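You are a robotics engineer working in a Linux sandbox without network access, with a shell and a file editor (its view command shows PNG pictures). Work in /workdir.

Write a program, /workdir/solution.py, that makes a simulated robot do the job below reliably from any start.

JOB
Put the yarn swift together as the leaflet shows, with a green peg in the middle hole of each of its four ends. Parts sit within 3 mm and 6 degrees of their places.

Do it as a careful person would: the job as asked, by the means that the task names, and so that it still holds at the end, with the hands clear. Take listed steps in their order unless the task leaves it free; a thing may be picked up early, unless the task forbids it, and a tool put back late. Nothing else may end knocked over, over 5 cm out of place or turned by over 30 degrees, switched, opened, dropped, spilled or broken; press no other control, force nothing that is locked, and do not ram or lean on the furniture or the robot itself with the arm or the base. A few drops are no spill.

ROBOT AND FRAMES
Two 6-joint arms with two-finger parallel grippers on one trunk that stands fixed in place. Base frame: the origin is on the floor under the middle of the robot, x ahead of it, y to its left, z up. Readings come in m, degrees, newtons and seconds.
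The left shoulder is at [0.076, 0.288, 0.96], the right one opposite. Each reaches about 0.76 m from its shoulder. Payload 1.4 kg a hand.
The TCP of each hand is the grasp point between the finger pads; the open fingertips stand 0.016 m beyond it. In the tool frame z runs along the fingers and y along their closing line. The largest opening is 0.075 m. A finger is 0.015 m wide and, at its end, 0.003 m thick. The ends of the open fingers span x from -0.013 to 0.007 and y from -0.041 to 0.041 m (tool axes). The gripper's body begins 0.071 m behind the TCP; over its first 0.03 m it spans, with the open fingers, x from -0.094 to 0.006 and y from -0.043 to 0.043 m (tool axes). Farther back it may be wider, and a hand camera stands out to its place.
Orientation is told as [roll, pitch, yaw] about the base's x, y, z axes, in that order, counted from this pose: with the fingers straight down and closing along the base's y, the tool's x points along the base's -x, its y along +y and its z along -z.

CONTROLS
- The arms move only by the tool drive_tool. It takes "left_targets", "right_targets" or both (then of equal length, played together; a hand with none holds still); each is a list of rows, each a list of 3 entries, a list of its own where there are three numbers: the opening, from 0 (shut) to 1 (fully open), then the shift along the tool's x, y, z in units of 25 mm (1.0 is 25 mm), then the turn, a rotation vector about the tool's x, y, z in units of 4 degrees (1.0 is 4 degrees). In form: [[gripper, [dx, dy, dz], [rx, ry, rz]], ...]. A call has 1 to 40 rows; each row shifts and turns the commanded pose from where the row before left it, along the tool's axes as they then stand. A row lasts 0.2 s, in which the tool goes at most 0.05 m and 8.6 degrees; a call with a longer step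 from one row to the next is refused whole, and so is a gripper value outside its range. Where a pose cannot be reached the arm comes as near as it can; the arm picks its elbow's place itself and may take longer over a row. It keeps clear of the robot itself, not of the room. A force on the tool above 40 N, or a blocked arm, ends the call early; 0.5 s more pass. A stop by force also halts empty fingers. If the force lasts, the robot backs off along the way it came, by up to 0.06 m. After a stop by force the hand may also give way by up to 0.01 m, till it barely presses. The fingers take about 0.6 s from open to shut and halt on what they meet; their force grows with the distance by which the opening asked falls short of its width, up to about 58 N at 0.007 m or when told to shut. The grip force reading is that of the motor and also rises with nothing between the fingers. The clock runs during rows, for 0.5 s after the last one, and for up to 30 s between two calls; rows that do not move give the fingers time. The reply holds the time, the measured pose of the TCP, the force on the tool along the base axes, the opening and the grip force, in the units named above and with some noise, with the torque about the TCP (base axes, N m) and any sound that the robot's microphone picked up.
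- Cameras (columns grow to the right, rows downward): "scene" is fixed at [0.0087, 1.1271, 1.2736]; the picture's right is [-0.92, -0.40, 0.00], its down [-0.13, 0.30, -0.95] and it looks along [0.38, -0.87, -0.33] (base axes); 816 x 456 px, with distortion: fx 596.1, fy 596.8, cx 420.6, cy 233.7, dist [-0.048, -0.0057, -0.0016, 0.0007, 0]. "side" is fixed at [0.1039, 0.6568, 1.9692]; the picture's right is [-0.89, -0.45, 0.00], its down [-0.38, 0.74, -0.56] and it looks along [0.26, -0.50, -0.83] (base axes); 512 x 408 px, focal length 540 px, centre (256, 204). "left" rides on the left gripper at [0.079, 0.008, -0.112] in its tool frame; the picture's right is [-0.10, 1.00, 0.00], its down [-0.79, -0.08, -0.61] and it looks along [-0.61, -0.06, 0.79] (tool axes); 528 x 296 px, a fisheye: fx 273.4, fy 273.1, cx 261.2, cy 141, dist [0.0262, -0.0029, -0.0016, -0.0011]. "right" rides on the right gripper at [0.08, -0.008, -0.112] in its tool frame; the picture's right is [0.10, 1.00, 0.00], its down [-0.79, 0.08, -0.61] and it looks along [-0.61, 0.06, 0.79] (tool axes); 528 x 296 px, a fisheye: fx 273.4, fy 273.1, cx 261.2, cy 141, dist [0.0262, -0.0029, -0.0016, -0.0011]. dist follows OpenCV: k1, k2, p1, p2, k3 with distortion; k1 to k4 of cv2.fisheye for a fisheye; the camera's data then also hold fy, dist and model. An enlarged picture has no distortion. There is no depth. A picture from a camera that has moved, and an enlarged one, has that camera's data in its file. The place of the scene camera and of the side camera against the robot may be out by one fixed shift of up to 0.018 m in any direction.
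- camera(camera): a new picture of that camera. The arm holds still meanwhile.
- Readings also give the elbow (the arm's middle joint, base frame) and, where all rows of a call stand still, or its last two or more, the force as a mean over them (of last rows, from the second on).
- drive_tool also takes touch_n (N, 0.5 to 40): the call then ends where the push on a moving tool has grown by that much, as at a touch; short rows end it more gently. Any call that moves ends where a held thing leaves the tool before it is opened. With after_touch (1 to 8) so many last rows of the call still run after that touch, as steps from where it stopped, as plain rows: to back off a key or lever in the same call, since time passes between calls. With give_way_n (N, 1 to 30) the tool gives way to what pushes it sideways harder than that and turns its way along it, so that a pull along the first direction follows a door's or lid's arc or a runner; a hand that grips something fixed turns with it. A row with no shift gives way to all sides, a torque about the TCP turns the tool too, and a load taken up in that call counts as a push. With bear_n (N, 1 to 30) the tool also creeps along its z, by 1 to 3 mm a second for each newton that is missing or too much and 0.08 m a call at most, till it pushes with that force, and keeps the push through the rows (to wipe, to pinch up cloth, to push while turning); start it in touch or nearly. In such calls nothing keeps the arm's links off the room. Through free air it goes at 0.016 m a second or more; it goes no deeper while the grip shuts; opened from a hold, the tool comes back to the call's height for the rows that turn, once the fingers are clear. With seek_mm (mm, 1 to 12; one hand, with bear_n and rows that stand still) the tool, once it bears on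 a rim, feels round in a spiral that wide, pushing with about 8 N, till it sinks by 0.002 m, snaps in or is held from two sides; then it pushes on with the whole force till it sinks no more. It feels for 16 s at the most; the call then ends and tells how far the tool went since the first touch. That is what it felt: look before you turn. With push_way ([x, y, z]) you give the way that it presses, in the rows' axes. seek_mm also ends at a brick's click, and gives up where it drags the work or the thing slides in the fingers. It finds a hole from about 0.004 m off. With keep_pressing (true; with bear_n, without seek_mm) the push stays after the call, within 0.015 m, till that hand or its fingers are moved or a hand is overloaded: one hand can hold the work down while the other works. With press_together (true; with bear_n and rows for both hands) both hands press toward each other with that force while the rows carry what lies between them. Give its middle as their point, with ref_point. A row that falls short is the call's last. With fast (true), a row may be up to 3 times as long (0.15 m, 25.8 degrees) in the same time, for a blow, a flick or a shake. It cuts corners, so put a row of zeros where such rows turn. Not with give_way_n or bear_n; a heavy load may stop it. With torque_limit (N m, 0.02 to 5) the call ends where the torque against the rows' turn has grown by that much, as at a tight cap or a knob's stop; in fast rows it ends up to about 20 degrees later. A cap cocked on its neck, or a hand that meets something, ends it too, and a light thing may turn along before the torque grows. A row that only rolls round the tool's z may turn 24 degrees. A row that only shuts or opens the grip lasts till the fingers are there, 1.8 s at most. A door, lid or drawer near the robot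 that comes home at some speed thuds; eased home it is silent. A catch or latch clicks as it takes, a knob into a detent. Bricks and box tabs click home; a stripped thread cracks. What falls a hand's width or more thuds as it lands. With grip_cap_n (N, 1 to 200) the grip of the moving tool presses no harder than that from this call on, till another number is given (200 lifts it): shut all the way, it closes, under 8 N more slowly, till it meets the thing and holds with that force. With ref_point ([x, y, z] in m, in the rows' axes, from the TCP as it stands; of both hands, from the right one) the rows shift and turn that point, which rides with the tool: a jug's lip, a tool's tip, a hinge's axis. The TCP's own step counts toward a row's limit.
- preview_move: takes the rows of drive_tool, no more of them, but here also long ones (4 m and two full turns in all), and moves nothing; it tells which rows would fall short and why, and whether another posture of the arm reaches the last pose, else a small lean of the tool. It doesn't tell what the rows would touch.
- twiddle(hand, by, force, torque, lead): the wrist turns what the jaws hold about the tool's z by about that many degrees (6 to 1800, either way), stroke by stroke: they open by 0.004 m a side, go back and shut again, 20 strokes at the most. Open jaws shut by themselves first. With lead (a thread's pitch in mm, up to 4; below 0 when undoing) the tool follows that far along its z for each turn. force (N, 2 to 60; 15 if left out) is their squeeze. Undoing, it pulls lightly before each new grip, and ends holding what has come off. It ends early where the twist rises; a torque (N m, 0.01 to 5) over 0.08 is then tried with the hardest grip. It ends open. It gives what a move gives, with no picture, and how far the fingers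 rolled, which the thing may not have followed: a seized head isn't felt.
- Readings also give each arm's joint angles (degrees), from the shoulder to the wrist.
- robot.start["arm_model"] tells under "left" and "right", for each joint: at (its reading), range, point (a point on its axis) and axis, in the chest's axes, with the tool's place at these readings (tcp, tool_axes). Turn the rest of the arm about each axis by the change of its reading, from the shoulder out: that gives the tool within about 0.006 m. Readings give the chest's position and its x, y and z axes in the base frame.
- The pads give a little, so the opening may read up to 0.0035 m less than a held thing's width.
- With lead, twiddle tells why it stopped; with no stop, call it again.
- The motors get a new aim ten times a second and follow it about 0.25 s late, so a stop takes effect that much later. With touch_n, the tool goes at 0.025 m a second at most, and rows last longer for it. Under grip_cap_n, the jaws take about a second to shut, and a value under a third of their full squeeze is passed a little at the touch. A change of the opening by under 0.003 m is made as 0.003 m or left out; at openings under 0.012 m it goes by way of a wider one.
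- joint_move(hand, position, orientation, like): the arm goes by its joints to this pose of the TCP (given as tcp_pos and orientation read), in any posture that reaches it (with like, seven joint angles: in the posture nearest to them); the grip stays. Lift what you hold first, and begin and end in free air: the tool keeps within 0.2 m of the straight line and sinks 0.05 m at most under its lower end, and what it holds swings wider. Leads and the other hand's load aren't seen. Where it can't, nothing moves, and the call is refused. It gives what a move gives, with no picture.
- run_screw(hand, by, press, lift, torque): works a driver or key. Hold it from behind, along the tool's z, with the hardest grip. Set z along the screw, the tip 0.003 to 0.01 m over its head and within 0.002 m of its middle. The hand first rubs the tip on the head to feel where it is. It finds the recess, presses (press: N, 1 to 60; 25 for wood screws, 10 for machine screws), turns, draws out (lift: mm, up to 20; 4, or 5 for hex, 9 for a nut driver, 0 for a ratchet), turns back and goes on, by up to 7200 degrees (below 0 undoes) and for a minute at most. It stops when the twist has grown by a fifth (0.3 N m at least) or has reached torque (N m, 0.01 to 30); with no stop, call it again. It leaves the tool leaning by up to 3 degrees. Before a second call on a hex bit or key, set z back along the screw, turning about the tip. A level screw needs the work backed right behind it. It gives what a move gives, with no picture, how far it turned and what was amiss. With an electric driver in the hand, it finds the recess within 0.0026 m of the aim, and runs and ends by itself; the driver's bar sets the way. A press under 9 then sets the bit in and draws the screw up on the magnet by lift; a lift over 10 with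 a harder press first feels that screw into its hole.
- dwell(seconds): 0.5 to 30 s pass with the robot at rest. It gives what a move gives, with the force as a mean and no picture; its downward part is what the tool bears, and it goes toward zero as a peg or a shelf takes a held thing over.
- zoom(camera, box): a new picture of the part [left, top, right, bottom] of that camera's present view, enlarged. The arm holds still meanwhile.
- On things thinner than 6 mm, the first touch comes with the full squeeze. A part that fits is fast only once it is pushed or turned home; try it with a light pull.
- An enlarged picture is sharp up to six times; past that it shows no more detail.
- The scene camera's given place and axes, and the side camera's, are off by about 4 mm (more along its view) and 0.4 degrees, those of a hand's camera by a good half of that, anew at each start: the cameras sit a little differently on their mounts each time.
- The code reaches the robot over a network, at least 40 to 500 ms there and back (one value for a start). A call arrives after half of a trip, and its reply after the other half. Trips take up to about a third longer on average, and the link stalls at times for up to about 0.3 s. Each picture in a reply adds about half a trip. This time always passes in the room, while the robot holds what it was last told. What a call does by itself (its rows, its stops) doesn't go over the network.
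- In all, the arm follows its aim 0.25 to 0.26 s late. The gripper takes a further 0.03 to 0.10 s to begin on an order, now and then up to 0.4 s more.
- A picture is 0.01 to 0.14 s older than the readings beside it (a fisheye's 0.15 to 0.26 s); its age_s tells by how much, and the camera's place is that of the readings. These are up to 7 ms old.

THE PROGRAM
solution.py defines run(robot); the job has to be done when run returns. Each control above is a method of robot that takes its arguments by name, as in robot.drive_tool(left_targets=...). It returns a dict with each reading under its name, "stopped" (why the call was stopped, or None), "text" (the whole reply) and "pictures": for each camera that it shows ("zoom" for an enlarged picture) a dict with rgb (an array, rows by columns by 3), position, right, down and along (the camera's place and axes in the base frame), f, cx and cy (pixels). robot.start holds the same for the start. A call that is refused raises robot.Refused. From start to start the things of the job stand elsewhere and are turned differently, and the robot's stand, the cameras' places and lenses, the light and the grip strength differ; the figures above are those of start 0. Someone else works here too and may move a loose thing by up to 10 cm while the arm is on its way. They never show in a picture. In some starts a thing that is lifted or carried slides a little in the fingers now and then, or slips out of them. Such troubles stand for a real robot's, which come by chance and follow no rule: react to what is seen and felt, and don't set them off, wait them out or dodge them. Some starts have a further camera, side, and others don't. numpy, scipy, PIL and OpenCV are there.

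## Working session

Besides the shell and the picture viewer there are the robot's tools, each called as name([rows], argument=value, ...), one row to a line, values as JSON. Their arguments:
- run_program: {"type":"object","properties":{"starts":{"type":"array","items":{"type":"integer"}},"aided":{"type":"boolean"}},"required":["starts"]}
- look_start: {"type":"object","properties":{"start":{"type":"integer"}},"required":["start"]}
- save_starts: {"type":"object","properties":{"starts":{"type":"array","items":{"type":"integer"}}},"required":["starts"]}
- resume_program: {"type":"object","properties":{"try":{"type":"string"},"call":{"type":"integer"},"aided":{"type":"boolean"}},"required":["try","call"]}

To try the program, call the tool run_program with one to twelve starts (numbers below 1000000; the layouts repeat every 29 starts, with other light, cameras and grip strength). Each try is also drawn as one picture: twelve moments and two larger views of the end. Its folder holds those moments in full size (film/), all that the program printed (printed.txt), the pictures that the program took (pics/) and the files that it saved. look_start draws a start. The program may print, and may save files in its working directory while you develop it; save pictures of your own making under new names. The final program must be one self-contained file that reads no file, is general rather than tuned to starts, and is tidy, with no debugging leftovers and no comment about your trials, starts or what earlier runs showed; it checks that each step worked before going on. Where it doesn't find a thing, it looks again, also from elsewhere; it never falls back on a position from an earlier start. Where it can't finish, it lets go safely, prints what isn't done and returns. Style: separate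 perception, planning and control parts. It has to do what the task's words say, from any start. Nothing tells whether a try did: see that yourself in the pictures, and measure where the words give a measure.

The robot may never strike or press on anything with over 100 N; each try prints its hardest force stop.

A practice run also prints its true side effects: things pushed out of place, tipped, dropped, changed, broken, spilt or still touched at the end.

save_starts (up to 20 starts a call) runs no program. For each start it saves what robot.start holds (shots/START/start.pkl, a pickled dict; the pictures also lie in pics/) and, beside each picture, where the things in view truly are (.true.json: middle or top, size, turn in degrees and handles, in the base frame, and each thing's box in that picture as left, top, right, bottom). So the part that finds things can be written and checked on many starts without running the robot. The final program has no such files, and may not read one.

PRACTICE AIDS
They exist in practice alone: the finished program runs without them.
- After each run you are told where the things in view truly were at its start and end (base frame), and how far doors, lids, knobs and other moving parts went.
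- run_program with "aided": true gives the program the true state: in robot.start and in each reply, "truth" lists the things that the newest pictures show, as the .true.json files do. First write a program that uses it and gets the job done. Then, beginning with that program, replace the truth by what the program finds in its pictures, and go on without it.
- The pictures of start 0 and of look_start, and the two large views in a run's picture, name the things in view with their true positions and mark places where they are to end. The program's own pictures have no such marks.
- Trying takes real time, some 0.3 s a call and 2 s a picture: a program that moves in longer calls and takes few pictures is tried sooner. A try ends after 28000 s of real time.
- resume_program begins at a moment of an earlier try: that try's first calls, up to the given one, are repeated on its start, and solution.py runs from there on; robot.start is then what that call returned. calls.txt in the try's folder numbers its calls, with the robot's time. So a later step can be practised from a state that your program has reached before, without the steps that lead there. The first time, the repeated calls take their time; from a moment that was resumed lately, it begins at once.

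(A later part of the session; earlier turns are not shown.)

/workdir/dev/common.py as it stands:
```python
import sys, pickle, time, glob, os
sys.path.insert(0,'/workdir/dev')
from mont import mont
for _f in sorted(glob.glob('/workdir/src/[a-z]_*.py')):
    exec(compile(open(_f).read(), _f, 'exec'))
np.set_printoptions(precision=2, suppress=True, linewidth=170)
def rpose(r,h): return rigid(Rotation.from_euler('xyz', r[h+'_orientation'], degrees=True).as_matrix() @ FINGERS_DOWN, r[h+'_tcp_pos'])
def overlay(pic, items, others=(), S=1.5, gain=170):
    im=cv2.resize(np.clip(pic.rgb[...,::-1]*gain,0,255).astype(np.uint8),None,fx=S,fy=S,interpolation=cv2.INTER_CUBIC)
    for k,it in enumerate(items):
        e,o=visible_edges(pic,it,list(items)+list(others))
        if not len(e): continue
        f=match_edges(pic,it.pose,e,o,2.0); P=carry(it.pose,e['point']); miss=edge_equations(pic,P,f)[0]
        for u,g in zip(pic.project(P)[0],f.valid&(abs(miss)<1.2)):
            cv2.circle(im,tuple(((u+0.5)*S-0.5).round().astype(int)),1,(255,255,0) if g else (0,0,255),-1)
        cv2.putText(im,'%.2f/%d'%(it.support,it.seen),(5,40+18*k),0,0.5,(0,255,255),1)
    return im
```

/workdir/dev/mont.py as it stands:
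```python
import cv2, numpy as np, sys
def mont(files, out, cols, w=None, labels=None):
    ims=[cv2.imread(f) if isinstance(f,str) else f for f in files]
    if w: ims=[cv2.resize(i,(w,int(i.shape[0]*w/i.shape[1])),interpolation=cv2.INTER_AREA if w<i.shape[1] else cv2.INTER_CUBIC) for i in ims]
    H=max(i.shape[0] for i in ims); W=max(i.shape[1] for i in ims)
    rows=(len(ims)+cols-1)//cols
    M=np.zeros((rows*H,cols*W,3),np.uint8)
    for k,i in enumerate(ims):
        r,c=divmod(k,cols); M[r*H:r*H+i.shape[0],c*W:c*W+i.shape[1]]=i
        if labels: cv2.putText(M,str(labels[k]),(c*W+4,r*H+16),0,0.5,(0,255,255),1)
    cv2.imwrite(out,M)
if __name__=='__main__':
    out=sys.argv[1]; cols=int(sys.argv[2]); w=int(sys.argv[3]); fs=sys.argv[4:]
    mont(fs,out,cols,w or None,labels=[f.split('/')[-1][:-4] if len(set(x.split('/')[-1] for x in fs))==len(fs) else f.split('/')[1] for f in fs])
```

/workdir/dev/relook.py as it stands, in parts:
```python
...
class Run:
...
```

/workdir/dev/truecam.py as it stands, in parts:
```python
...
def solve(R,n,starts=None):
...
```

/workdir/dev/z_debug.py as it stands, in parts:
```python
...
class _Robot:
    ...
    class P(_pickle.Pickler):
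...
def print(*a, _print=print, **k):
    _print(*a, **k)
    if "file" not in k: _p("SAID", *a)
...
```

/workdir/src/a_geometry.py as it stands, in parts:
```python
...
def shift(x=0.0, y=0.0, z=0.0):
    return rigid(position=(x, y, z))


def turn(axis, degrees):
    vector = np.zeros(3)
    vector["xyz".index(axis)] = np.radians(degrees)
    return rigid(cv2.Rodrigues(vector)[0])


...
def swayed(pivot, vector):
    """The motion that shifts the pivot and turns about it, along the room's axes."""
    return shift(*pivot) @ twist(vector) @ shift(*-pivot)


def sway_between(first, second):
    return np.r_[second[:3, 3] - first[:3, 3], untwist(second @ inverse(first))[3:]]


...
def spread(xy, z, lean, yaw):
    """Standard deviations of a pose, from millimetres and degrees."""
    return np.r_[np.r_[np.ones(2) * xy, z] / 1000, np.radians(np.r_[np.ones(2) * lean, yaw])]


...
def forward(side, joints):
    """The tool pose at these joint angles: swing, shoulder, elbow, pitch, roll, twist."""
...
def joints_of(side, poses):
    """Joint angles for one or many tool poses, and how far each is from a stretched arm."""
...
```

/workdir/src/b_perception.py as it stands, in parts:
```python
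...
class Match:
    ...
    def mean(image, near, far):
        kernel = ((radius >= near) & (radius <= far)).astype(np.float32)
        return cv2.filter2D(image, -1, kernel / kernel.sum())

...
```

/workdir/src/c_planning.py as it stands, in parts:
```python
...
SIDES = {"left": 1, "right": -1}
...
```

run_program(starts=[0,2,3,4,6,7], aided=true)

```text
start 0: the program ran to its end; ended at 411 s after 149 calls; force stops 0; side effects: none; picture: runs/026_start0/film.png
truly, at the start (base frame, m): swift base middle [0.494, -0.008, 0.77], turned -12.0 degrees; dark cross foot middle [0.486, 0.196, 0.763], turned -14.0 degrees; bearing disc middle [0.653, -0.287, 0.752], turned -36.0 degrees; swift arm middle [0.505, 0.273, 0.763], turned -14.0 degrees; swift arm middle [0.524, 0.351, 0.763], turned -14.0 degrees; green yarn peg middle [0.411, -0.324, 0.798], turned -84.0 degrees; green yarn peg middle [0.421, -0.423, 0.798], turned -84.0 degrees; green yarn peg middle [0.51, -0.313, 0.798], turned -84.0 degrees; green yarn peg middle [0.521, -0.412, 0.798], turned -84.0 degrees; closet door middle [0.377, -0.766, 1.056], slid to 0.88 (shut 0.0, open 0.88); swift bar board middle [0.505, 0.273, 0.747], turned -104.0 degrees; swift peg board middle [0.516, -0.373, 0.752], turned -84.0 degrees
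truly, at the end (base frame, m): swift base middle [0.494, -0.008, 0.77], turned -12.0 degrees; dark cross foot middle [0.486, 0.196, 0.763], turned -14.0 degrees; bearing disc middle [0.653, -0.287, 0.752], turned -36.0 degrees; swift arm middle [0.505, 0.273, 0.763], turned -14.0 degrees; swift arm middle [0.524, 0.351, 0.763], turned -14.0 degrees; green yarn peg middle [0.411, -0.324, 0.798], turned -84.0 degrees; green yarn peg middle [0.421, -0.423, 0.798], turned -84.0 degrees; green yarn peg middle [0.51, -0.313, 0.798], turned -84.0 degrees; green yarn peg middle [0.521, -0.412, 0.798], turned -84.0 degrees; swift bar board middle [0.505, 0.273, 0.747], turned -104.0 degrees; swift peg board middle [0.516, -0.373, 0.752], turned -84.0 degrees
truly, parts that move: closet door slides from 0 (shut) to 880 (open) mm: 880 at the start, 880 to 880 on the way, 880 at the end
The yarn swift is together.

start 2: the program ran to its end; ended at 415 s after 147 calls; force stops 0; side effects: none; picture: runs/026_start2/film.png
truly, at the start (base frame, m): swift base middle [0.541, 0.052, 0.77], turned 13.0 degrees; dark cross foot middle [0.491, 0.337, 0.763], turned 1.0 degrees; bearing disc middle [0.57, -0.18, 0.752], turned 65.0 degrees; swift arm middle [0.49, 0.417, 0.763], turned 1.0 degrees; swift arm middle [0.488, 0.497, 0.763], turned 1.0 degrees; green yarn peg middle [0.402, -0.13, 0.798], turned -91.0 degrees; green yarn peg middle [0.4, -0.23, 0.798], turned -91.0 degrees; green yarn peg middle [0.502, -0.132, 0.798], turned -91.0 degrees; green yarn peg middle [0.5, -0.232, 0.798], turned -91.0 degrees; closet door middle [0.377, -0.616, 1.056], slid to 0.88 (shut 0.0, open 0.88); swift bar board middle [0.49, 0.417, 0.747], turned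 -89.0 degrees; swift peg board middle [0.501, -0.192, 0.752], turned -91.0 degrees
truly, at the end (base frame, m): swift base middle [0.541, 0.052, 0.77], turned 13.0 degrees; dark cross foot middle [0.491, 0.337, 0.763], turned 1.0 degrees; bearing disc middle [0.571, -0.179, 0.752], turned 64.0 degrees; swift arm middle [0.49, 0.417, 0.763], turned 1.0 degrees; swift arm middle [0.488, 0.497, 0.763], turned 1.0 degrees; green yarn peg middle [0.405, -0.128, 0.798], turned -81.0 degrees; green yarn peg middle [0.402, -0.228, 0.798], turned -80.0 degrees; green yarn peg middle [0.505, -0.132, 0.798], turned -94.0 degrees; green yarn peg middle [0.502, -0.231, 0.798], turned -90.0 degrees; closet door middle [0.377, -0.616, 1.056], slid to 0.88 (shut 0.0, open 0.88); swift bar board middle [0.49, 0.417, 0.747], turned -89.0 degrees; swift peg board middle [0.503, -0.191, 0.752], turned -92.0 degrees
truly, parts that move: closet door slides from 0 (shut) to 880 (open) mm: 880 at the start, 880 to 880 on the way, 880 at the end
The yarn swift is together.

start 3: the program ran to its end; ended at 393 s after 146 calls; force stops 0; side effects: none; picture: runs/026_start3/film.png
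truly, at the start (base frame, m): swift base middle [0.546, 0.168, 0.77], turned 5.0 degrees; dark cross foot middle [0.529, 0.28, 0.763], turned 5.0 degrees; bearing disc middle [0.647, -0.143, 0.752], turned -78.0 degrees; swift arm middle [0.522, 0.36, 0.763], turned 5.0 degrees; swift arm middle [0.514, 0.44, 0.763], turned 5.0 degrees; green yarn peg middle [0.406, -0.197, 0.798], turned -80.0 degrees; green yarn peg middle [0.423, -0.295, 0.798], turned -80.0 degrees; green yarn peg middle [0.505, -0.18, 0.798], turned -80.0 degrees; green yarn peg middle [0.522, -0.278, 0.798], turned -80.0 degrees; closet door middle [0.377, -0.666, 1.056], slid to 0.88 (shut 0.0, open 0.88); swift peg board middle [0.515, -0.239, 0.752], turned -80.0 degrees; swift bar board middle [0.522, 0.36, 0.747], turned -85.0 degrees
truly, at the end (base frame, m): swift base middle [0.546, 0.168, 0.77], turned 5.0 degrees; dark cross foot middle [0.529, 0.28, 0.763], turned 5.0 degrees; bearing disc middle [0.647, -0.143, 0.752], turned -78.0 degrees; swift arm middle [0.522, 0.36, 0.763], turned 5.0 degrees; swift arm middle [0.514, 0.44, 0.763], turned 5.0 degrees; green yarn peg middle [0.406, -0.197, 0.798], turned -80.0 degrees; green yarn peg middle [0.423, -0.295, 0.798], turned -80.0 degrees; green yarn peg middle [0.505, -0.18, 0.798], turned -80.0 degrees; green yarn peg middle [0.522, -0.278, 0.798], turned -80.0 degrees; closet door middle [0.377, -0.666, 1.056], slid to 0.88 (shut 0.0, open 0.88); swift bar board middle [0.522, 0.36, 0.747], turned -85.0 degrees; swift peg board middle [0.515, -0.239, 0.752], turned -80.0 degrees
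truly, parts that move: closet door slides from 0 (shut) to 880 (open) mm: 880 at the start, 880 to 880 on the way, 880 at the end
The yarn swift is together.

start 4: the program ran to its end; ended at 396 s after 147 calls; force stops 0; side effects: none; picture: runs/026_start4/film.png
truly, at the start (base frame, m): swift base middle [0.535, 0.044, 0.77], turned 62.0 degrees; dark cross foot middle [0.581, 0.25, 0.763], turned 6.0 degrees; bearing disc middle [0.692, -0.359, 0.752], turned -99.0 degrees; swift arm middle [0.572, 0.329, 0.763], turned 6.0 degrees; swift arm middle [0.563, 0.409, 0.763], turned 6.0 degrees; green yarn peg middle [0.448, -0.261, 0.798], turned -89.0 degrees; green yarn peg middle [0.45, -0.361, 0.798], turned -89.0 degrees; green yarn peg middle [0.548, -0.26, 0.798], turned -89.0 degrees; green yarn peg middle [0.55, -0.36, 0.798], turned -89.0 degrees; closet door middle [0.427, -0.716, 1.056], slid to 0.88 (shut 0.0, open 0.88); swift bar board middle [0.572, 0.329, 0.747], turned -84.0 degrees; swift peg board middle [0.549, -0.32, 0.752], turned -89.0 degrees
truly, at the end (base frame, m): swift base middle [0.535, 0.044, 0.77], turned 62.0 degrees; dark cross foot middle [0.581, 0.25, 0.763], turned 6.0 degrees; bearing disc middle [0.692, -0.359, 0.752], turned -99.0 degrees; swift arm middle [0.572, 0.329, 0.763], turned 6.0 degrees; swift arm middle [0.563, 0.409, 0.763], turned 6.0 degrees; green yarn peg middle [0.448, -0.261, 0.798], turned -89.0 degrees; green yarn peg middle [0.45, -0.361, 0.798], turned -89.0 degrees; green yarn peg middle [0.548, -0.26, 0.798], turned -89.0 degrees; green yarn peg middle [0.55, -0.36, 0.798], turned -89.0 degrees; swift peg board middle [0.549, -0.32, 0.752], turned -89.0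 degrees; closet door middle [0.427, -0.716, 1.056], slid to 0.88 (shut 0.0, open 0.88); swift bar board middle [0.572, 0.329, 0.747], turned -84.0 degrees
truly, parts that move: closet door slides from 0 (shut) to 880 (open) mm: 880 at the start, 880 to 880 on the way, 880 at the end
The yarn swift is together.

start 6: the program ran to its end; ended at 421 s after 147 calls; force stops 0; side effects: none; picture: runs/026_start6/film.png
truly, at the start (base frame, m): swift base middle [0.49, 0.051, 0.77], turned -37.0 degrees; dark cross foot middle [0.444, 0.331, 0.763], turned -11.0 degrees; bearing disc middle [0.582, -0.154, 0.752], turned -4.0 degrees; swift arm middle [0.458, 0.409, 0.763], turned -11.0 degrees; swift arm middle [0.473, 0.488, 0.763], turned -11.0 degrees; green yarn peg middle [0.344, -0.16, 0.798], turned -90.0 degrees; green yarn peg middle [0.345, -0.26, 0.798], turned -90.0 degrees; green yarn peg middle [0.444, -0.159, 0.798], turned -90.0 degrees; green yarn peg middle [0.445, -0.259, 0.798], turned -90.0 degrees; closet door middle [0.327, -0.616, 1.056], slid to 0.88 (shut 0.0, open 0.88); swift bar board middle [0.458, 0.409, 0.747], turned -101.0 degrees; swift peg board middle [0.445, -0.219, 0.752], turned -90.0 degrees
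truly, at the end (base frame, m): swift base middle [0.49, 0.051, 0.77], turned -37.0 degrees; dark cross foot middle [0.444, 0.331, 0.763], turned -11.0 degrees; bearing disc middle [0.582, -0.154, 0.752], turned -4.0 degrees; swift arm middle [0.458, 0.409, 0.763], turned -11.0 degrees; swift arm middle [0.473, 0.488, 0.763], turned -11.0 degrees; green yarn peg middle [0.344, -0.16, 0.798], turned -90.0 degrees; green yarn peg middle [0.345, -0.26, 0.798], turned -90.0 degrees; green yarn peg middle [0.444, -0.159, 0.798], turned -90.0 degrees; green yarn peg middle [0.445, -0.259, 0.798], turned -90.0 degrees; closet door middle [0.327, -0.616, 1.056], slid to 0.88 (shut 0.0, open 0.88); swift bar board middle [0.458, 0.409, 0.747], turned -101.0 degrees; swift peg board middle [0.445, -0.219, 0.752], turned -90.0 degrees
truly, parts that move: closet door slides from 0 (shut) to 880 (open) mm: 880 at the start, 880 to 880 on the way, 880 at the end
The yarn swift is together.

start 7: the program ran to its end; ended at 412 s after 160 calls; force stops 0; side effects: none; picture: runs/026_start7/film.png
truly, at the start (base frame, m): swift base middle [0.494, 0.075, 0.77], turned 46.0 degrees; dark cross foot middle [0.4, 0.28, 0.763], turned 5.0 degrees; bearing disc middle [0.521, -0.293, 0.752], turned 179.0 degrees; swift arm middle [0.393, 0.36, 0.763], turned 5.0 degrees; swift arm middle [0.385, 0.44, 0.763], turned 5.0 degrees; green yarn peg middle [0.315, -0.208, 0.798], turned -87.0 degrees; green yarn peg middle [0.32, -0.308, 0.798], turned -87.0 degrees; green yarn peg middle [0.415, -0.203, 0.798], turned -87.0 degrees; green yarn peg middle [0.42, -0.303, 0.798], turned -87.0 degrees; swift peg board middle [0.418, -0.263, 0.752], turned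 -87.0 degrees; swift bar board middle [0.393, 0.36, 0.747], turned -85.0 degrees; yarn swift leaflet middle [0.723, 0.026, 0.873], turned -87.0 degrees
truly, at the end (base frame, m): swift base middle [0.494, 0.075, 0.77], turned 46.0 degrees; dark cross foot middle [0.4, 0.28, 0.763], turned 5.0 degrees; bearing disc middle [0.521, -0.293, 0.752], turned 179.0 degrees; swift arm middle [0.393, 0.36, 0.763], turned 5.0 degrees; swift arm middle [0.385, 0.44, 0.763], turned 5.0 degrees; green yarn peg middle [0.315, -0.208, 0.798], turned -87.0 degrees; green yarn peg middle [0.32, -0.308, 0.798], turned -87.0 degrees; green yarn peg middle [0.415, -0.203, 0.798], turned -87.0 degrees; green yarn peg middle [0.42, -0.303, 0.798], turned -87.0 degrees; swift bar board middle [0.393, 0.36, 0.747], turned -85.0 degrees; closet door middle [0.277, -0.666, 1.056], slid to 0.88 (shut 0.0, open 0.88); swift peg board middle [0.418, -0.263, 0.752], turned -87.0 degrees
truly, parts that move: closet door slides from 0 (shut) to 880 (open) mm: 880 at the start, 880 to 880 on the way, 880 at the end
The yarn swift is together.
```

```bash
cd /workdir/dev && cat > t23.py <<'EOF'
from truecam import *
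import truecam
from multiprocessing import Pool
def job(s):
    R=Run(f'/workdir/runs/026_start{s}'); out=[]
    allt={}
    def full(n):
        t=R.calls[n-1][2].get('truth') or []
        return t
    for n in sorted(R.files):
        if n<13 or n not in R.looks: continue
        try: r=solve(R,n)
        except ValueError: r=None
        if not r: continue
        h,sc,p,res=r
        out.append(dict(s=s,n=n,side=h.side,sc=sc,read=h.read,tool=p.tool,doubt=p.doubt,model=h.pose))
    return out
if __name__=='__main__':
    with Pool(2) as P: D=sum(P.map(job,[0,2,3,4,6,7]),[])
    pickle.dump(D,open('calib.pkl','wb')); print(len(D),sum(d['sc']>0.8 for d in D))
EOF
time OMP_NUM_THREADS=1 python3 t23.py; cat > t24.py <<'EOF'
from common import *
D=[d for d in pickle.load(open('calib.pkl','rb')) if d['sc']>0.8 and np.degrees(np.sqrt(np.linalg.eigvalsh(d['doubt'][3:,3:]).max()))<0.35]
for s,side in [(2,'right'),(2,'left'),(0,'right')]:
    print(s,side)
    for d in sorted([d for d in D if d['s']==s and d['side']==side],key=lambda d:joints_of(side,d['read'])[0][2]):
        J=joints_of(side,d['read'])[0]; e=sway_between(d['read'],d['tool']); Z=turn('z',-J[0])[:3,:3]
        print(d['n'],J.round(0),'dJ',(joints_of(side,d['tool'])[0]-J).round(1),'d',(Z@e[:3]*1000).round(0),'r',np.degrees(Z@e[3:]).round(1))
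EOF
python3 t24.py
```

```text
268 237
2 right
85 [21. 45. 65. 57. 26. 53.] dJ [  1.4  -7.1  12.1 -12.4  -1.1  -2.8] d [ 0. 10.  5.] r [-0.2 -6.3 -1.4]
128 [ 38.  36.  75.  77. -35. -91.] dJ [ 2.  -5.8  9.2 -8.4 -0.  -4.4] d [ 1. 13. -2.] r [-0.2 -7.5 -1.6]
88 [28. 37. 76. 45. 12. 23.] dJ [  1.5  -6.    9.5 -10.4  -1.5  -2.8] d [ 2. 10.  8.] r [-0.1 -6.4 -1.6]
131 [24. 25. 87. 68.  3. 26.] dJ [ 1.5 -6.   8.5 -9.7 -0.6 -3.1] d [ 2.  9. -4.] r [-0.3 -7.1 -1.6]
106 [24. 27. 88. 66.  3. 28.] dJ [ 1.3 -5.9  8.5 -9.8 -0.6 -3.1] d [ 2.  8. -3.] r [-0.3 -7.  -1.8]
140 [10. 13. 91. 76. 13. 61.] dJ [ 0.8 -6.4  7.4 -8.6 -0.4 -2.5] d [ 2.  4. -0.] r [-0.1 -7.  -1.6]
113 [-4. 15. 94. 75. 15. 78.] dJ [-0.5 -6.2  7.3 -8.4  0.  -1.1] d [ 2. -3.  0.] r [-0.  -7.  -1.6]
119 [ 33.  12.  94.  71.  -8. -39.] dJ [ 2.2 -5.4  6.2 -7.1 -0.5 -3.7] d [ 4. 12. -0.] r [ 0.  -6.8 -1.6]
103 [ 12.  22.  96.  68.  -4. -66.] dJ [ 0.1 -6.7  8.8 -9.   0.1 -1.7] d [-1.  1. -2.] r [ 0.  -7.1 -1.6]
109 [  47.   20.   98.   76.  -33. -102.] dJ [ 3.1 -4.6  6.2 -6.2  0.5 -5.6] d [ 3. 17. -4.] r [-0.3 -7.6 -1.6]
100 [-13.  15. 101.  58.  25.  61.] dJ [-1.4 -5.7  6.6 -7.6  0.3 -0.2] d [ 2. -8.  5.] r [ 0.2 -6.6 -1.6]
143 [ 29.  11. 104.  66. -19. -72.] dJ [ 1.9 -6.   6.8 -6.8 -0.1 -3.8] d [ 1. 10.  0.] r [ 0.1 -7.3 -1.7]
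137 [ 21.   9. 107.  61. -11. -49.] dJ [ 1.4 -6.4  6.9 -7.  -0.3 -3. ] d [0. 8. 1.] r [ 0.2 -7.2 -1.6]
122 [ 49.   8. 113.  65. -33. -88.] dJ [ 3.7 -4.2  4.4 -4.   0.2 -6.6] d [ 4. 18. -0.] r [ 0.  -7.4 -1.8]
91 [  6.  -6. 116.  61.   4.  14.] dJ [ 0.3 -6.5  5.4 -6.2 -0.3 -1.8] d [2. 2. 2.] r [ 0.1 -7.2 -1.5]
116 [ 43.  -1. 116.  56. -18. -46.] dJ [ 3.4 -4.9  4.3 -4.8 -1.1 -5.3] d [ 5. 16.  3.] r [ 0.2 -7.  -1.7]
146 [ 15.  -5. 118.  56.  -4. -10.] dJ [ 1.  -6.5  5.3 -5.7 -0.5 -2.5] d [1. 5. 3.] r [ 0.2 -7.1 -1.5]
82 [ 45. -10. 120.  59. -16. -41.] dJ [ 4.5 -4.5  3.4 -4.1 -1.6 -6.3] d [ 6. 18.  3.] r [ 0.2 -7.  -1.8]
97 [ 17. -25. 148.  24.  -9. -11.] dJ [ 1.3 -8.4  3.9 -2.4 -0.9 -2.5] d [-1.  5. 13.] r [ 0.8 -7.2 -1.2]
2 left
60 [ 16.  47.  59.  72.  -2. -13.] dJ [-1.1  1.2 -2.9  3.6  1.3 -0.7] d [-4. -4.  5.] r [ 1.4  1.9 -1.8]
18 [ 6. 34. 64. 79. -1.  8.] dJ [-1.2  1.1 -2.7  3.2  1.8 -0.6] d [-4. -3.  5.] r [ 1.8  1.6 -1.7]
39 [26. 45. 68. 59.  3. 43.] dJ [-1.9  0.8 -1.8  3.1  1.6 -0. ] d [ -6. -11.   2.] r [ 1.6  2.  -1.7]
42 [-47.  37.  83.  45.  33.  68.] dJ [-0.7  1.1 -1.2  1.9  3.  -1.7] d [-4.  3. -1.] r [ 3.3  2.7 -1.3]
69 [ 5. 16. 84. 71. -1.  9.] dJ [-1.5  0.7 -1.7  2.6  1.9 -0.5] d [-5. -3.  3.] r [ 2.   1.6 -1.7]
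24 [ 14.  21.  85.  65. -10. -48.] dJ [-1.   0.8 -1.8  3.   1.5 -1. ] d [-4. -1.  3.] r [ 1.7  1.8 -1.7]
57 [ 30.  23.  85.  58.  -6. -19.] dJ [-1.4  0.4 -1.   2.7  1.3 -0.4] d [-7. -5.  1.] r [ 1.4  2.  -1.5]
72 [  8.  33.  89.  48.  -8. -36.] dJ [-1.1  0.5 -1.7  3.1  1.8 -0.9] d [-4. -2.  4.] r [ 1.9  1.8 -1.6]
45 [ 3. 29. 89. 52.  6. 51.] dJ [-1.7  0.7 -2.   3.   2.  -0.3] d [-4. -6.  3.] r [ 2.1  1.7 -1.7]
66 [-18.  14. 100.  57.  24.  75.] dJ [-1.5  1.4 -2.3  2.8  2.5 -0.4] d [-1. -2.  3.] r [ 2.6  2.1 -1.6]
21 [  5.  10. 100.  55.  -0.   8.] dJ [-1.3  0.5 -1.2  2.5  1.9 -0.5] d [-5. -2.  2.] r [ 2.   1.7 -1.3]
15 [ 26.  10. 100.  54. -13. -34.] dJ [-1.2  0.4 -0.9  2.5  1.4 -0.6] d [-6. -3.  0.] r [ 1.5  1.8 -1.4]
36 [-11.  24. 102.  27. -28. -42.] dJ [-0.4  1.  -2.   3.5  2.1 -1.9] d [-2.  4. -2.] r [ 2.6  1.6 -1.1]
75 [ 12.   8. 107.  47.  -8. -21.] dJ [-1.3  0.4 -1.   2.5  1.7 -0.6] d [-5. -2.  1.] r [ 1.9  1.8 -1.4]
63 [ 14.  16. 109.  32.  17.  41.] dJ [-2.   0.4 -1.   2.7  2.   0.1] d [-5. -8.  0.] r [ 1.8  2.  -1.1]
30 [ -3.  16. 111.  33.  12.  39.] dJ [-1.7  0.4 -1.2  2.6  2.1 -0.4] d [-5. -5.  1.] r [ 2.2  1.9 -1.4]
33 [-35.  14. 112.  22.  12.  24.] dJ [-0.6  0.5 -0.5  1.8  2.4 -1.8] d [-6.  4. -3.] r [ 3.   2.2 -0.8]
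27 [-24. -10. 140.   6.  -5.  -3.] dJ [-0.6  0.6 -0.3  1.7  2.1 -1.7] d [-5.  4. -5.] r [ 2.7  1.8 -0.4]
0 right
107 [ -1.  44.  61.  76.  -4. -69.] dJ [ 0.1 -3.1  4.8 -3.8 -0.3  1.6] d [-3. -1.  2.] r [-0.3 -1.9  1.6]
133 [ -4.  41.  63.  74. -15. -74.] dJ [ 0.1 -3.1  4.6 -3.5 -0.1  1.6] d [-4. -0.  2.] r [-0.2 -1.6  1.6]
130 [-14.  33.  69.  76.  15.  72.] dJ [ 0.2 -1.9  2.7 -3.  -0.4  1.7] d [ 3. -1.  1.] r [-0.5 -2.7  1.8]
123 [  5.  32.  79.  64. -25. -76.] dJ [ 0.3 -2.7  3.6 -2.8 -0.2  1.4] d [-4.  1.  3.] r [-0.4 -1.3  1.5]
95 [-17.  29.  82.  70.   1.  33.] dJ [-0.3 -1.9  2.3 -2.7 -0.1  2.2] d [ 2. -3.  1.] r [-0.1 -2.3  1.9]
88 [  6.  20.  84.  79. -20. -94.] dJ [ 0.8 -2.5  2.7 -2.2 -0.2  1.1] d [-3.  4.  3.] r [-0.1 -1.6  1.8]
110 [-16.  21.  85.  73.  -2. -34.] dJ [-0.3 -2.4  2.7 -2.5 -0.1  2.2] d [-2. -4.  1.] r [-0.2 -2.1  1.9]
82 [ -6.  18.  86.  64.  -9. -37.] dJ [-0.3 -2.5  2.7 -2.3 -0.1  1.9] d [-3. -3.  3.] r [-0.5 -1.8  1.5]
148 [-4. 15. 88. 77.  1. -3.] dJ [ 0.  -2.1  2.  -2.1 -0.5  1.9] d [-0. -3.  1.] r [-0.5 -2.2  1.9]
120 [ -2.  11.  91.  77.  -0. -15.] dJ [ 0.1 -2.2  1.9 -1.9 -0.5  1.8] d [-1. -2.  2.] r [-0.6 -2.1  1.9]
98 [-5. 13. 98. 56.  3.  9.] dJ [-0.2 -2.1  2.1 -2.1 -0.4  2. ] d [-0. -4.  3.] r [-0.8 -2.2  1.6]
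101 [-29.  12. 101.  69.  23.  87.] dJ [-0.2 -1.4  1.4 -2.2 -0.1  2.1] d [ 5. -2.  1.] r [-0.1 -3.   1.7]
142 [-13.  17. 103.  40.  -0.  -4.] dJ [-0.2 -2.1  2.3 -2.2 -0.1  2. ] d [-1. -3.  4.] r [-0.9 -2.   1.6]
104 [-35.  -6. 123.  57.  27.  68.] dJ [-0.9 -1.6  1.3 -1.6  0.1  2.8] d [ 4. -4.  1.] r [-0.2 -3.2  1.6]
real	2m15.803s
user	3m54.619s
sys	0m0.844s
```

```bash
cd /workdir/dev && cat > t25.py <<'EOF'
from common import *
from scipy.optimize import least_squares
D=[d for d in pickle.load(open('calib.pkl','rb')) if d['sc']>0.8 and np.degrees(np.sqrt(np.linalg.eigvalsh(d['doubt'][3:,3:]).max()))<0.4]
CAM=np.array([0.079,0,-0.112])
def model(side,read,p):
    J=joints_of(side,read)[0]
    s1=np.sin(np.radians(J[1])); s2=np.sin(np.radians(J[1]+J[2])); s3=np.sin(np.radians(J[1:4].sum()-180)); s4=np.sin(np.radians(J[4]))
    sag=np.array([0,p[14]*s1,p[15]*(s2-1),p[16]*s3,p[17]*s4,0])
    return shift(*p[6:9]/1000)@forward(side,J+p[:6]+sag)@shift(*p[9:12]/1000)@swayed(CAM,np.radians([0,0,0,p[12],p[13],0]))
def run(sig,label,show=False):
    Rs=[];Ps=[]
    for s in (0,2,3,4,6,7):
        for side in SIDES:
            G=[d for d in D if d['s']==s and d['side']==side]
            W=[np.linalg.cholesky(np.linalg.inv(d['doubt']+np.diag(spread(1,1,.15,.15)**2))).T for d in G]
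            f=lambda p:np.r_[np.concatenate([w@sway_between(model(side,d['read'],p*sig),d['tool']) for d,w in zip(G,W)]),p]
            p=least_squares(f,np.zeros(18),loss='soft_l1',f_scale=2).x*sig; Ps.append(p)
            R=np.array([sway_between(model(side,d['read'],p),d['tool']) for d in G]); Rs.append(R)
            if show: print(s,side[0],len(G),p[:6].round(1),p[6:9].round(0),p[9:12].round(1),p[12:14].round(1),p[14:].round(1),'rms',(R[:,:3].std(0)*1000).round(1),np.degrees(R[:,3:].std(0)).round(2))
    R=np.concatenate(Rs); print(label,'rms mm',np.sqrt((R[:,:3]**2).mean(0))*1000,'deg',np.degrees(np.sqrt((R[:,3:]**2).mean(0))),'max',abs(R[:,:3]).max(0)*1000)
    if show: print('mean',np.mean(Ps,axis=0).round(2),'\nsd',np.std(Ps,axis=0).round(2))
e=1e-6
run(np.r_[1.5,2,2,4,3,4,[e]*3,[3]*3,e,e,[e]*4],'old')
run(np.r_[1.5,2,2,4,3,4,[20]*3,[3]*3,e,e,[e]*4],'+world')
run(np.r_[1.5,2,2,4,3,4,[20]*3,[3]*3,.5,.5,[e]*4],'+cam')
run(np.r_[1.5,2,2,4,3,4,[20]*3,[3]*3,.5,.5,[2]*4],'+sag',True)
EOF
python3 t25.py
```

```text
old rms mm [2.38 3.21 2.91] deg [0.35 0.26 0.16] max [ 9.87  9.99 14.51]
+world rms mm [0.75 0.78 0.97] deg [0.32 0.18 0.13] max [5.74 2.54 6.71]
+cam rms mm [0.6  0.79 0.91] deg [0.29 0.14 0.13] max [5.33 2.89 6.55]
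0 l 20 [-0.1 -1.   0.8  2.   0.  -1.6] [12. -1. -2.] [ 0.5 -1.   4.2] [-0.  -0.1] [ 0.6  0.9 -0.9 -0.1] rms [0.6 0.7 0.6] [0.32 0.15 0.13]
0 r 14 [ 0.1 -0.8  0.2 -1.8 -0.2  1.7] [-7.  2. -2.] [-0.3 -2.5 -0.9] [0.1 0. ] [ 0.4 -0.3 -0.5  0. ] rms [0.3 0.7 0.5] [0.13 0.06 0.1 ]
2 l 18 [-0.5 -1.1  1.3  1.5  2.  -1.4] [13. -5.  0.] [ 4.8  0.2 -3.6] [ 0.4 -0.3] [ 0.6  0.3 -0.8  0.4] rms [0.5 0.7 0.7] [0.4  0.12 0.07]
2 r 19 [-0.1 -0.6  1.  -7.5  0.1 -1.5] [-28.  -2.   3.] [-1.4 -1.6  1.6] [0.4 0.1] [ 0.5  0.2 -0.5  0. ] rms [0.7 0.8 0.5] [0.18 0.13 0.12]
3 l 22 [-0.3 -0.9  0.7  0.6  1.1  8.6] [5. 5. 0.] [ 1.5 -0.7  1.5] [ 0.4 -0.1] [ 0.5  0.4 -0.7 -0.1] rms [0.3 0.6 0.3] [0.16 0.07 0.1 ]
3 r 22 [-0.1 -0.4  0.4 -0.5  0.2  0.1] [-1.  0. -0.] [ 1.3  1.7 -2.2] [ 0.1 -0.2] [ 0.3 -0.1 -0.4  0.3] rms [0.4 0.6 0.7] [0.17 0.09 0.1 ]
4 l 22 [-0.4 -1.   0.4  1.5  0.8 -4. ] [ 6. -3. -1.] [-0.2 -0.   1.2] [0.  0.2] [ 0.6 -0.2 -0.5 -0.1] rms [0.3 0.7 0.4] [0.22 0.06 0.12]
4 r 22 [-0.5 -0.6  0.3  1.5  1.3  1.9] [ 7.  1. -2.] [ 0.2 -0.3 -2.4] [ 0.  -0.1] [ 0.6 -0.3 -0.9  0.2] rms [0.5 1.  0.5] [0.25 0.14 0.14]
6 l 18 [ 0.4 -1.   0.1  4.3 -0.3  1.6] [19.  0. -0.] [ 2.  -3.5  1.5] [-0.2  0.1] [ 0.9  0.3 -1.6 -1.1] rms [1.2 1.1 0.7] [0.36 0.12 0.17]
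6 r 14 [ 0.3 -0.7  0.6 -6.8 -1.8  2.8] [-26.   5.   1.] [-1.4  0.4 -3.8] [ 0.  -0.1] [ 0.1 -0.8 -0.2  0.2] rms [0.5 0.4 0.9] [0.2  0.08 0.09]
7 l 23 [ 0.4 -0.3 -0.   0.8 -1.  -1.4] [ 4. -1. -1.] [ 2.  -1.2  0.1] [ 0.1 -0.4] [ 0.5  0.2 -0.6  0.2] rms [0.5 0.6 0.5] [0.31 0.09 0.13]
7 r 23 [ 0.4 -0.6  0.4 -4.4 -1.  -3.3] [-17.  -2.  -0.] [ 1.  -1.5 -3.1] [0.2 0. ] [ 0.6 -0.1 -0.3  0.7] rms [0.5 0.8 1.4] [0.28 0.12 0.15]
+sag rms mm [0.57 0.75 0.71] deg [0.26 0.13 0.12] max [4.96 2.35 4.2 ]
mean [-0.03 -0.75  0.52 -0.74  0.1   0.29 -1.03 -0.16 -0.35  0.83 -0.83 -0.49  0.13 -0.07  0.51  0.03 -0.66  0.06] 
sd [ 0.34  0.25  0.37  3.54  1.04  3.23 14.76  2.72  1.44  1.64  1.33  2.44  0.19  0.16  0.2   0.41  0.36  0.43]
```

```bash
cd /workdir && sed -n '/STEP cross/,/STEP third/p' runs/023_start2/trace.txt | grep -E "^STEP|> dive|> sink|> let|> ease| h-?[0-9]" | sed -E 's/ (ba|ft|lo|up|di|p[1-4])[0-9]+//g; s/W\[[^]]*\]//' | awk '/> dive/{printf "\n%s ", $0; next} /^STEP/{printf "\n%s %s %s", $1,$2,$3; next} /> /{printf " %s%s", $1,$2; next} {printf " |%s %s %s", $3,$4,$5}'; echo; sed -n '/STEP cross/,/STEP upper/p;/STEP second/,/search_sw/p' runs/023_start0/trace.txt | grep -E "^STEP|> dive|> sink|> let|> ease| h-?[0-9]" | sed -E 's/ (ba|ft|lo|up|di|p[1-4])[0-9]+//g; s/W\[[^]]*\]//' | awk '/> dive/{printf "\n%s ", $0; next} /^STEP/{printf "\n%s %s %s", $1,$2,$3; next} /> /{printf " %s%s", $1,$2; next} {printf " |%s %s %s", $3,$4,$5}'
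```

```text
STEP cross foot |h46.7 m[45.1 270.1] |h74.8 m[-9.8 -35.5] |h61.4 m[2.0 -2.3] |h56.7 m[-0.1 -0.0]
   > dive [0.0 0.0]  |h48.9 m[-0.2 -0.6] |h43.6 m[-0.6 -0.4] >sink |h20.1 m[-0.6 -0.2] |h1.1 m[0.0 -0.3] >let_go |h-0.1 m[-0.1 0.0]
STEP disc #58 |h30.1 m[146.2 -234.0] |h79.2 m[-4.1 34.6] |h50.2 m[-2.7 0.0] |h47.7 m[2.2 0.0] |h43.3 m[-0.4 -0.3] |h47.0 m[0.3 -0.2]
   > dive [0.0 0.0]  |h42.5 m[1.4 -0.5] |h39.0 m[-1.4 -0.3] |h36.9 m[-1.1 0.1] |h33.7 m[-0.8 -0.0] >sink |h13.5 m[-0.8 -0.5] |h0.8 m[-0.4 -0.1] >let_go |h1.3 m[-0.8 -0.1]
STEP lower arm |h14.2 m[42.2 344.4] |h52.3 m[-1.2 44.3] |h42.6 m[-0.5 0.2] |h35.9 m[1.3 -1.3] |h32.3 m[-1.1 0.2] |h32.3 m[-0.5 -0.3]
   > dive [0.0 0.0]  |h30.0 m[0.7 -0.4] |h28.4 m[-0.4 0.3] |h27.0 m[-0.3 0.1] |h25.5 m[0.4 0.2] |h23.9 m[0.1 0.4] >sink |h5.8 m[0.1 0.1] |h0.4 m[0.2 0.3] >let_go |h0.6 m[-0.1 -0.2]
STEP upper arm |h14.6 m[40.9 424.6] |h45.0 m[-9.7 -36.7] |h31.2 m[3.5 -3.2] |h22.1 m[-0.2 0.5] |h20.5 m[-0.9 -1.0] |h24.9 m[0.0 0.2]
   > dive [0.0 0.0]  |h22.2 m[1.3 1.7] |h29.5 m[0.4 0.2] |h29.0 m[0.2 0.7] |h27.9 m[-1.1 0.8] |h25.4 m[-0.7 0.5]
   > dive [-0.2 0.1]  |h19.7 m[0.7 0.8] |h19.2 m[0.6 0.3] |h19.2 m[0.6 0.3] |h19.1 m[0.5 0.1] |h19.1 m[0.5 0.1] |h22.5 m[-0.4 -2.2] |h26.6 m[0.4 -0.4]
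   > dive [-0.2 0.1]  |h24.3 m[1.9 3.0] |h24.7 m[0.1 -1.1] |h26.6 m[0.2 0.9] |h26.8 m[0.7 1.5] |h27.5 m[-0.5 -1.3] |h27.7 m[0.0 -0.0]
   > dive [-0.2 0.1]  |h20.9 m[1.3 2.7] |h23.2 m[0.6 1.7] |h28.4 m[0.9 2.4] |h28.2 m[-0.3 -0.2] |h27.4 m[0.0 0.4]
   > dive [-0.1 0.1]  |h16.9 m[-0.1 -0.5] |h12.4 m[0.2 -0.7] >sink |h0.0 m[0.2 0.0] >let_go |h0.1 m[0.1 0.0]
STEP first peg |h9.6 m[219.9 -227.3] |h118.3 m[-2.4 -5.0] |h47.4 m[2.0 -0.1] |h24.3 m[-0.7 0.3] |h21.5 m[-0.7 0.4]
   > dive [0.0 0.0]  |h12.7 m[0.0 0.2] |h7.4 m[-0.1 0.2] >ease_in |h7.4 m[-0.1 0.1] |h1.3 m[-0.5 0.1] >let_go |h1.0 m[-0.7 0.1]
STEP third peg

STEP cross foot |h47.4 m[-25.6 234.3] |h46.7 m[-47.4 234.4] |h73.1 m[-7.6 -43.3] |h61.9 m[2.9 -1.1] |h52.1 m[-0.8 -0.6] |h52.3 m[-1.4 -0.4] |h55.6 m[-0.7 0.7] |h55.7 m[-0.7 0.8]
   > dive [0.0 0.0]  |h52.2 m[0.6 1.7] |h49.1 m[-0.5 0.3] |h46.8 m[-0.2 0.0] |h45.3 m[0.1 0.0] >sink |h27.1 m[-0.1 0.4] |h7.8 m[0.1 0.3] |h0.1 m[0.4 -0.0] >let_go |h0.0 m[0.3 -0.1]
STEP disc #105 |h21.4 m[259.1 -184.7] |h65.2 m[-4.4 -41.3] |h54.8 m[-0.5 -0.4] |h50.0 m[-0.3 -0.7] |h45.2 m[-1.1 0.8] |h46.2 m[0.0 0.5]
   > dive [0.0 0.0]  |h41.3 m[1.6 1.0] |h39.8 m[0.3 -0.0] |h39.8 m[0.3 -0.1] |h39.8 m[0.2 -0.1] |h38.1 m[-0.1 -0.3] |h34.9 m[-0.9 0.0] >sink |h13.9 m[-0.3 -0.4] |h0.4 m[0.2 -0.2] >let_go |h0.6 m[-0.6 -0.1]
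STEP lower arm |h14.8 m[-32.6 313.0] |h50.0 m[-3.3 45.5] |h40.6 m[0.0 -0.2] |h34.9 m[-0.2 -0.1]
   > dive [0.0 0.0]  |h29.1 m[0.9 -0.7] |h29.1 m[0.9 -0.7] |h29.1 m[0.8 -0.7] |h29.2 m[0.7 -0.7] |h35.6 m[0.7 -0.7] |h35.6 m[0.7 -0.8] |h35.1 m[-1.3 -0.8] |h34.7 m[-1.0 -1.0] |h34.8 m[-0.3 -0.2]
   > dive [0.0 0.0]  |h29.3 m[1.1 -0.9] |h29.3 m[0.9 -0.7] |h29.1 m[0.9 -0.9] |h25.9 m[-0.8 0.7] |h24.8 m[-0.8 0.7] |h22.3 m[-0.9 0.7] >sink |h2.4 m[-0.3 0.1] |h0.5 m[-0.0 -0.2] >let_go |h0.6 m[-0.2 -0.4]
STEP upper arm
STEP second peg |h10.5 m[53.9 -385.6] |h114.7 m[-0.1 2.2] |h38.5 m[1.4 1.4] |h18.8 m[-1.1 2.5] |h19.6 m[0.1 -0.1]
   > dive [0.0 0.0]  |h14.0 m[0.2 -0.1] |h10.7 m[0.2 -0.1] >ease_in |h10.7 m[0.2 0.1] |h7.2 m[0.0 -0.1] |h1.4 m[-0.2 -0.2] >let_go |h0.4 m[-0.4 -0.1]
STEP third peg |h13.1 m[62.2 -288.7] |h113.0 m[-0.8 -0.2] |h43.9 m[2.0 2.1] |h23.2 m[1.0 1.3] |h18.8 m[-1.8 0.5] |h21.6 m[1.2 0.4] |h21.6 m[1.2 0.4] |h21.7 m[1.4 -0.9] |h20.0 m[-0.6 -0.5]
   > dive [0.0 0.0]  |h16.0 m[-0.1 0.4] |h12.8 m[-0.1 0.1] |h8.8 m[-0.4 -0.0] >ease_in |h8.8 m[-0.4 -0.0] |h1.5 m[-0.8 -0.1] >let_go |h0.6 m[-0.3 -0.0]
STEP first peg |h11.8 m[-38.8 -406.3] |h113.7 m[-2.2 -5.8] |h44.8 m[-0.3 1.0] |h23.3 m[0.4 2.5] |h17.1 m[-0.7 2.7] |h18.9 m[-0.7 0.9] |h21.9 m[0.7 0.2]
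   > dive [0.0 0.0]  |h18.5 m[0.3 0.2] |h16.7 m[0.5 -0.9] |h14.6 m[0.3 0.0] |h13.0 m[0.2 0.0] |h10.3 m[0.1 -0.3] >ease_in |h10.3 m[0.1 -0.3] |h1.1 m[-0.2 -0.0] |h-0.4 m[-3.7 -0.5] |h0.2 m[0.6 0.1] >let_go |h0.0 m[0.7 0.1]
STEP fourth peg |h10.7 m[133.6 -244.3] |h116.7 m[0.2 -3.2] |h46.0 m[2.9 0.1] |h22.7 m[0.5 0.0]
   > dive [0.0 0.0]  |h13.8 m[-0.3 -0.1] |h9.1 m[0.1 0.2] >ease_in |h9.1 m[0.1 0.1] |h1.3 m[-0.8 -0.1] >let_go |h0.8 m[-0.3 -0.1] |h0.1 m[0.7 -0.2]
```

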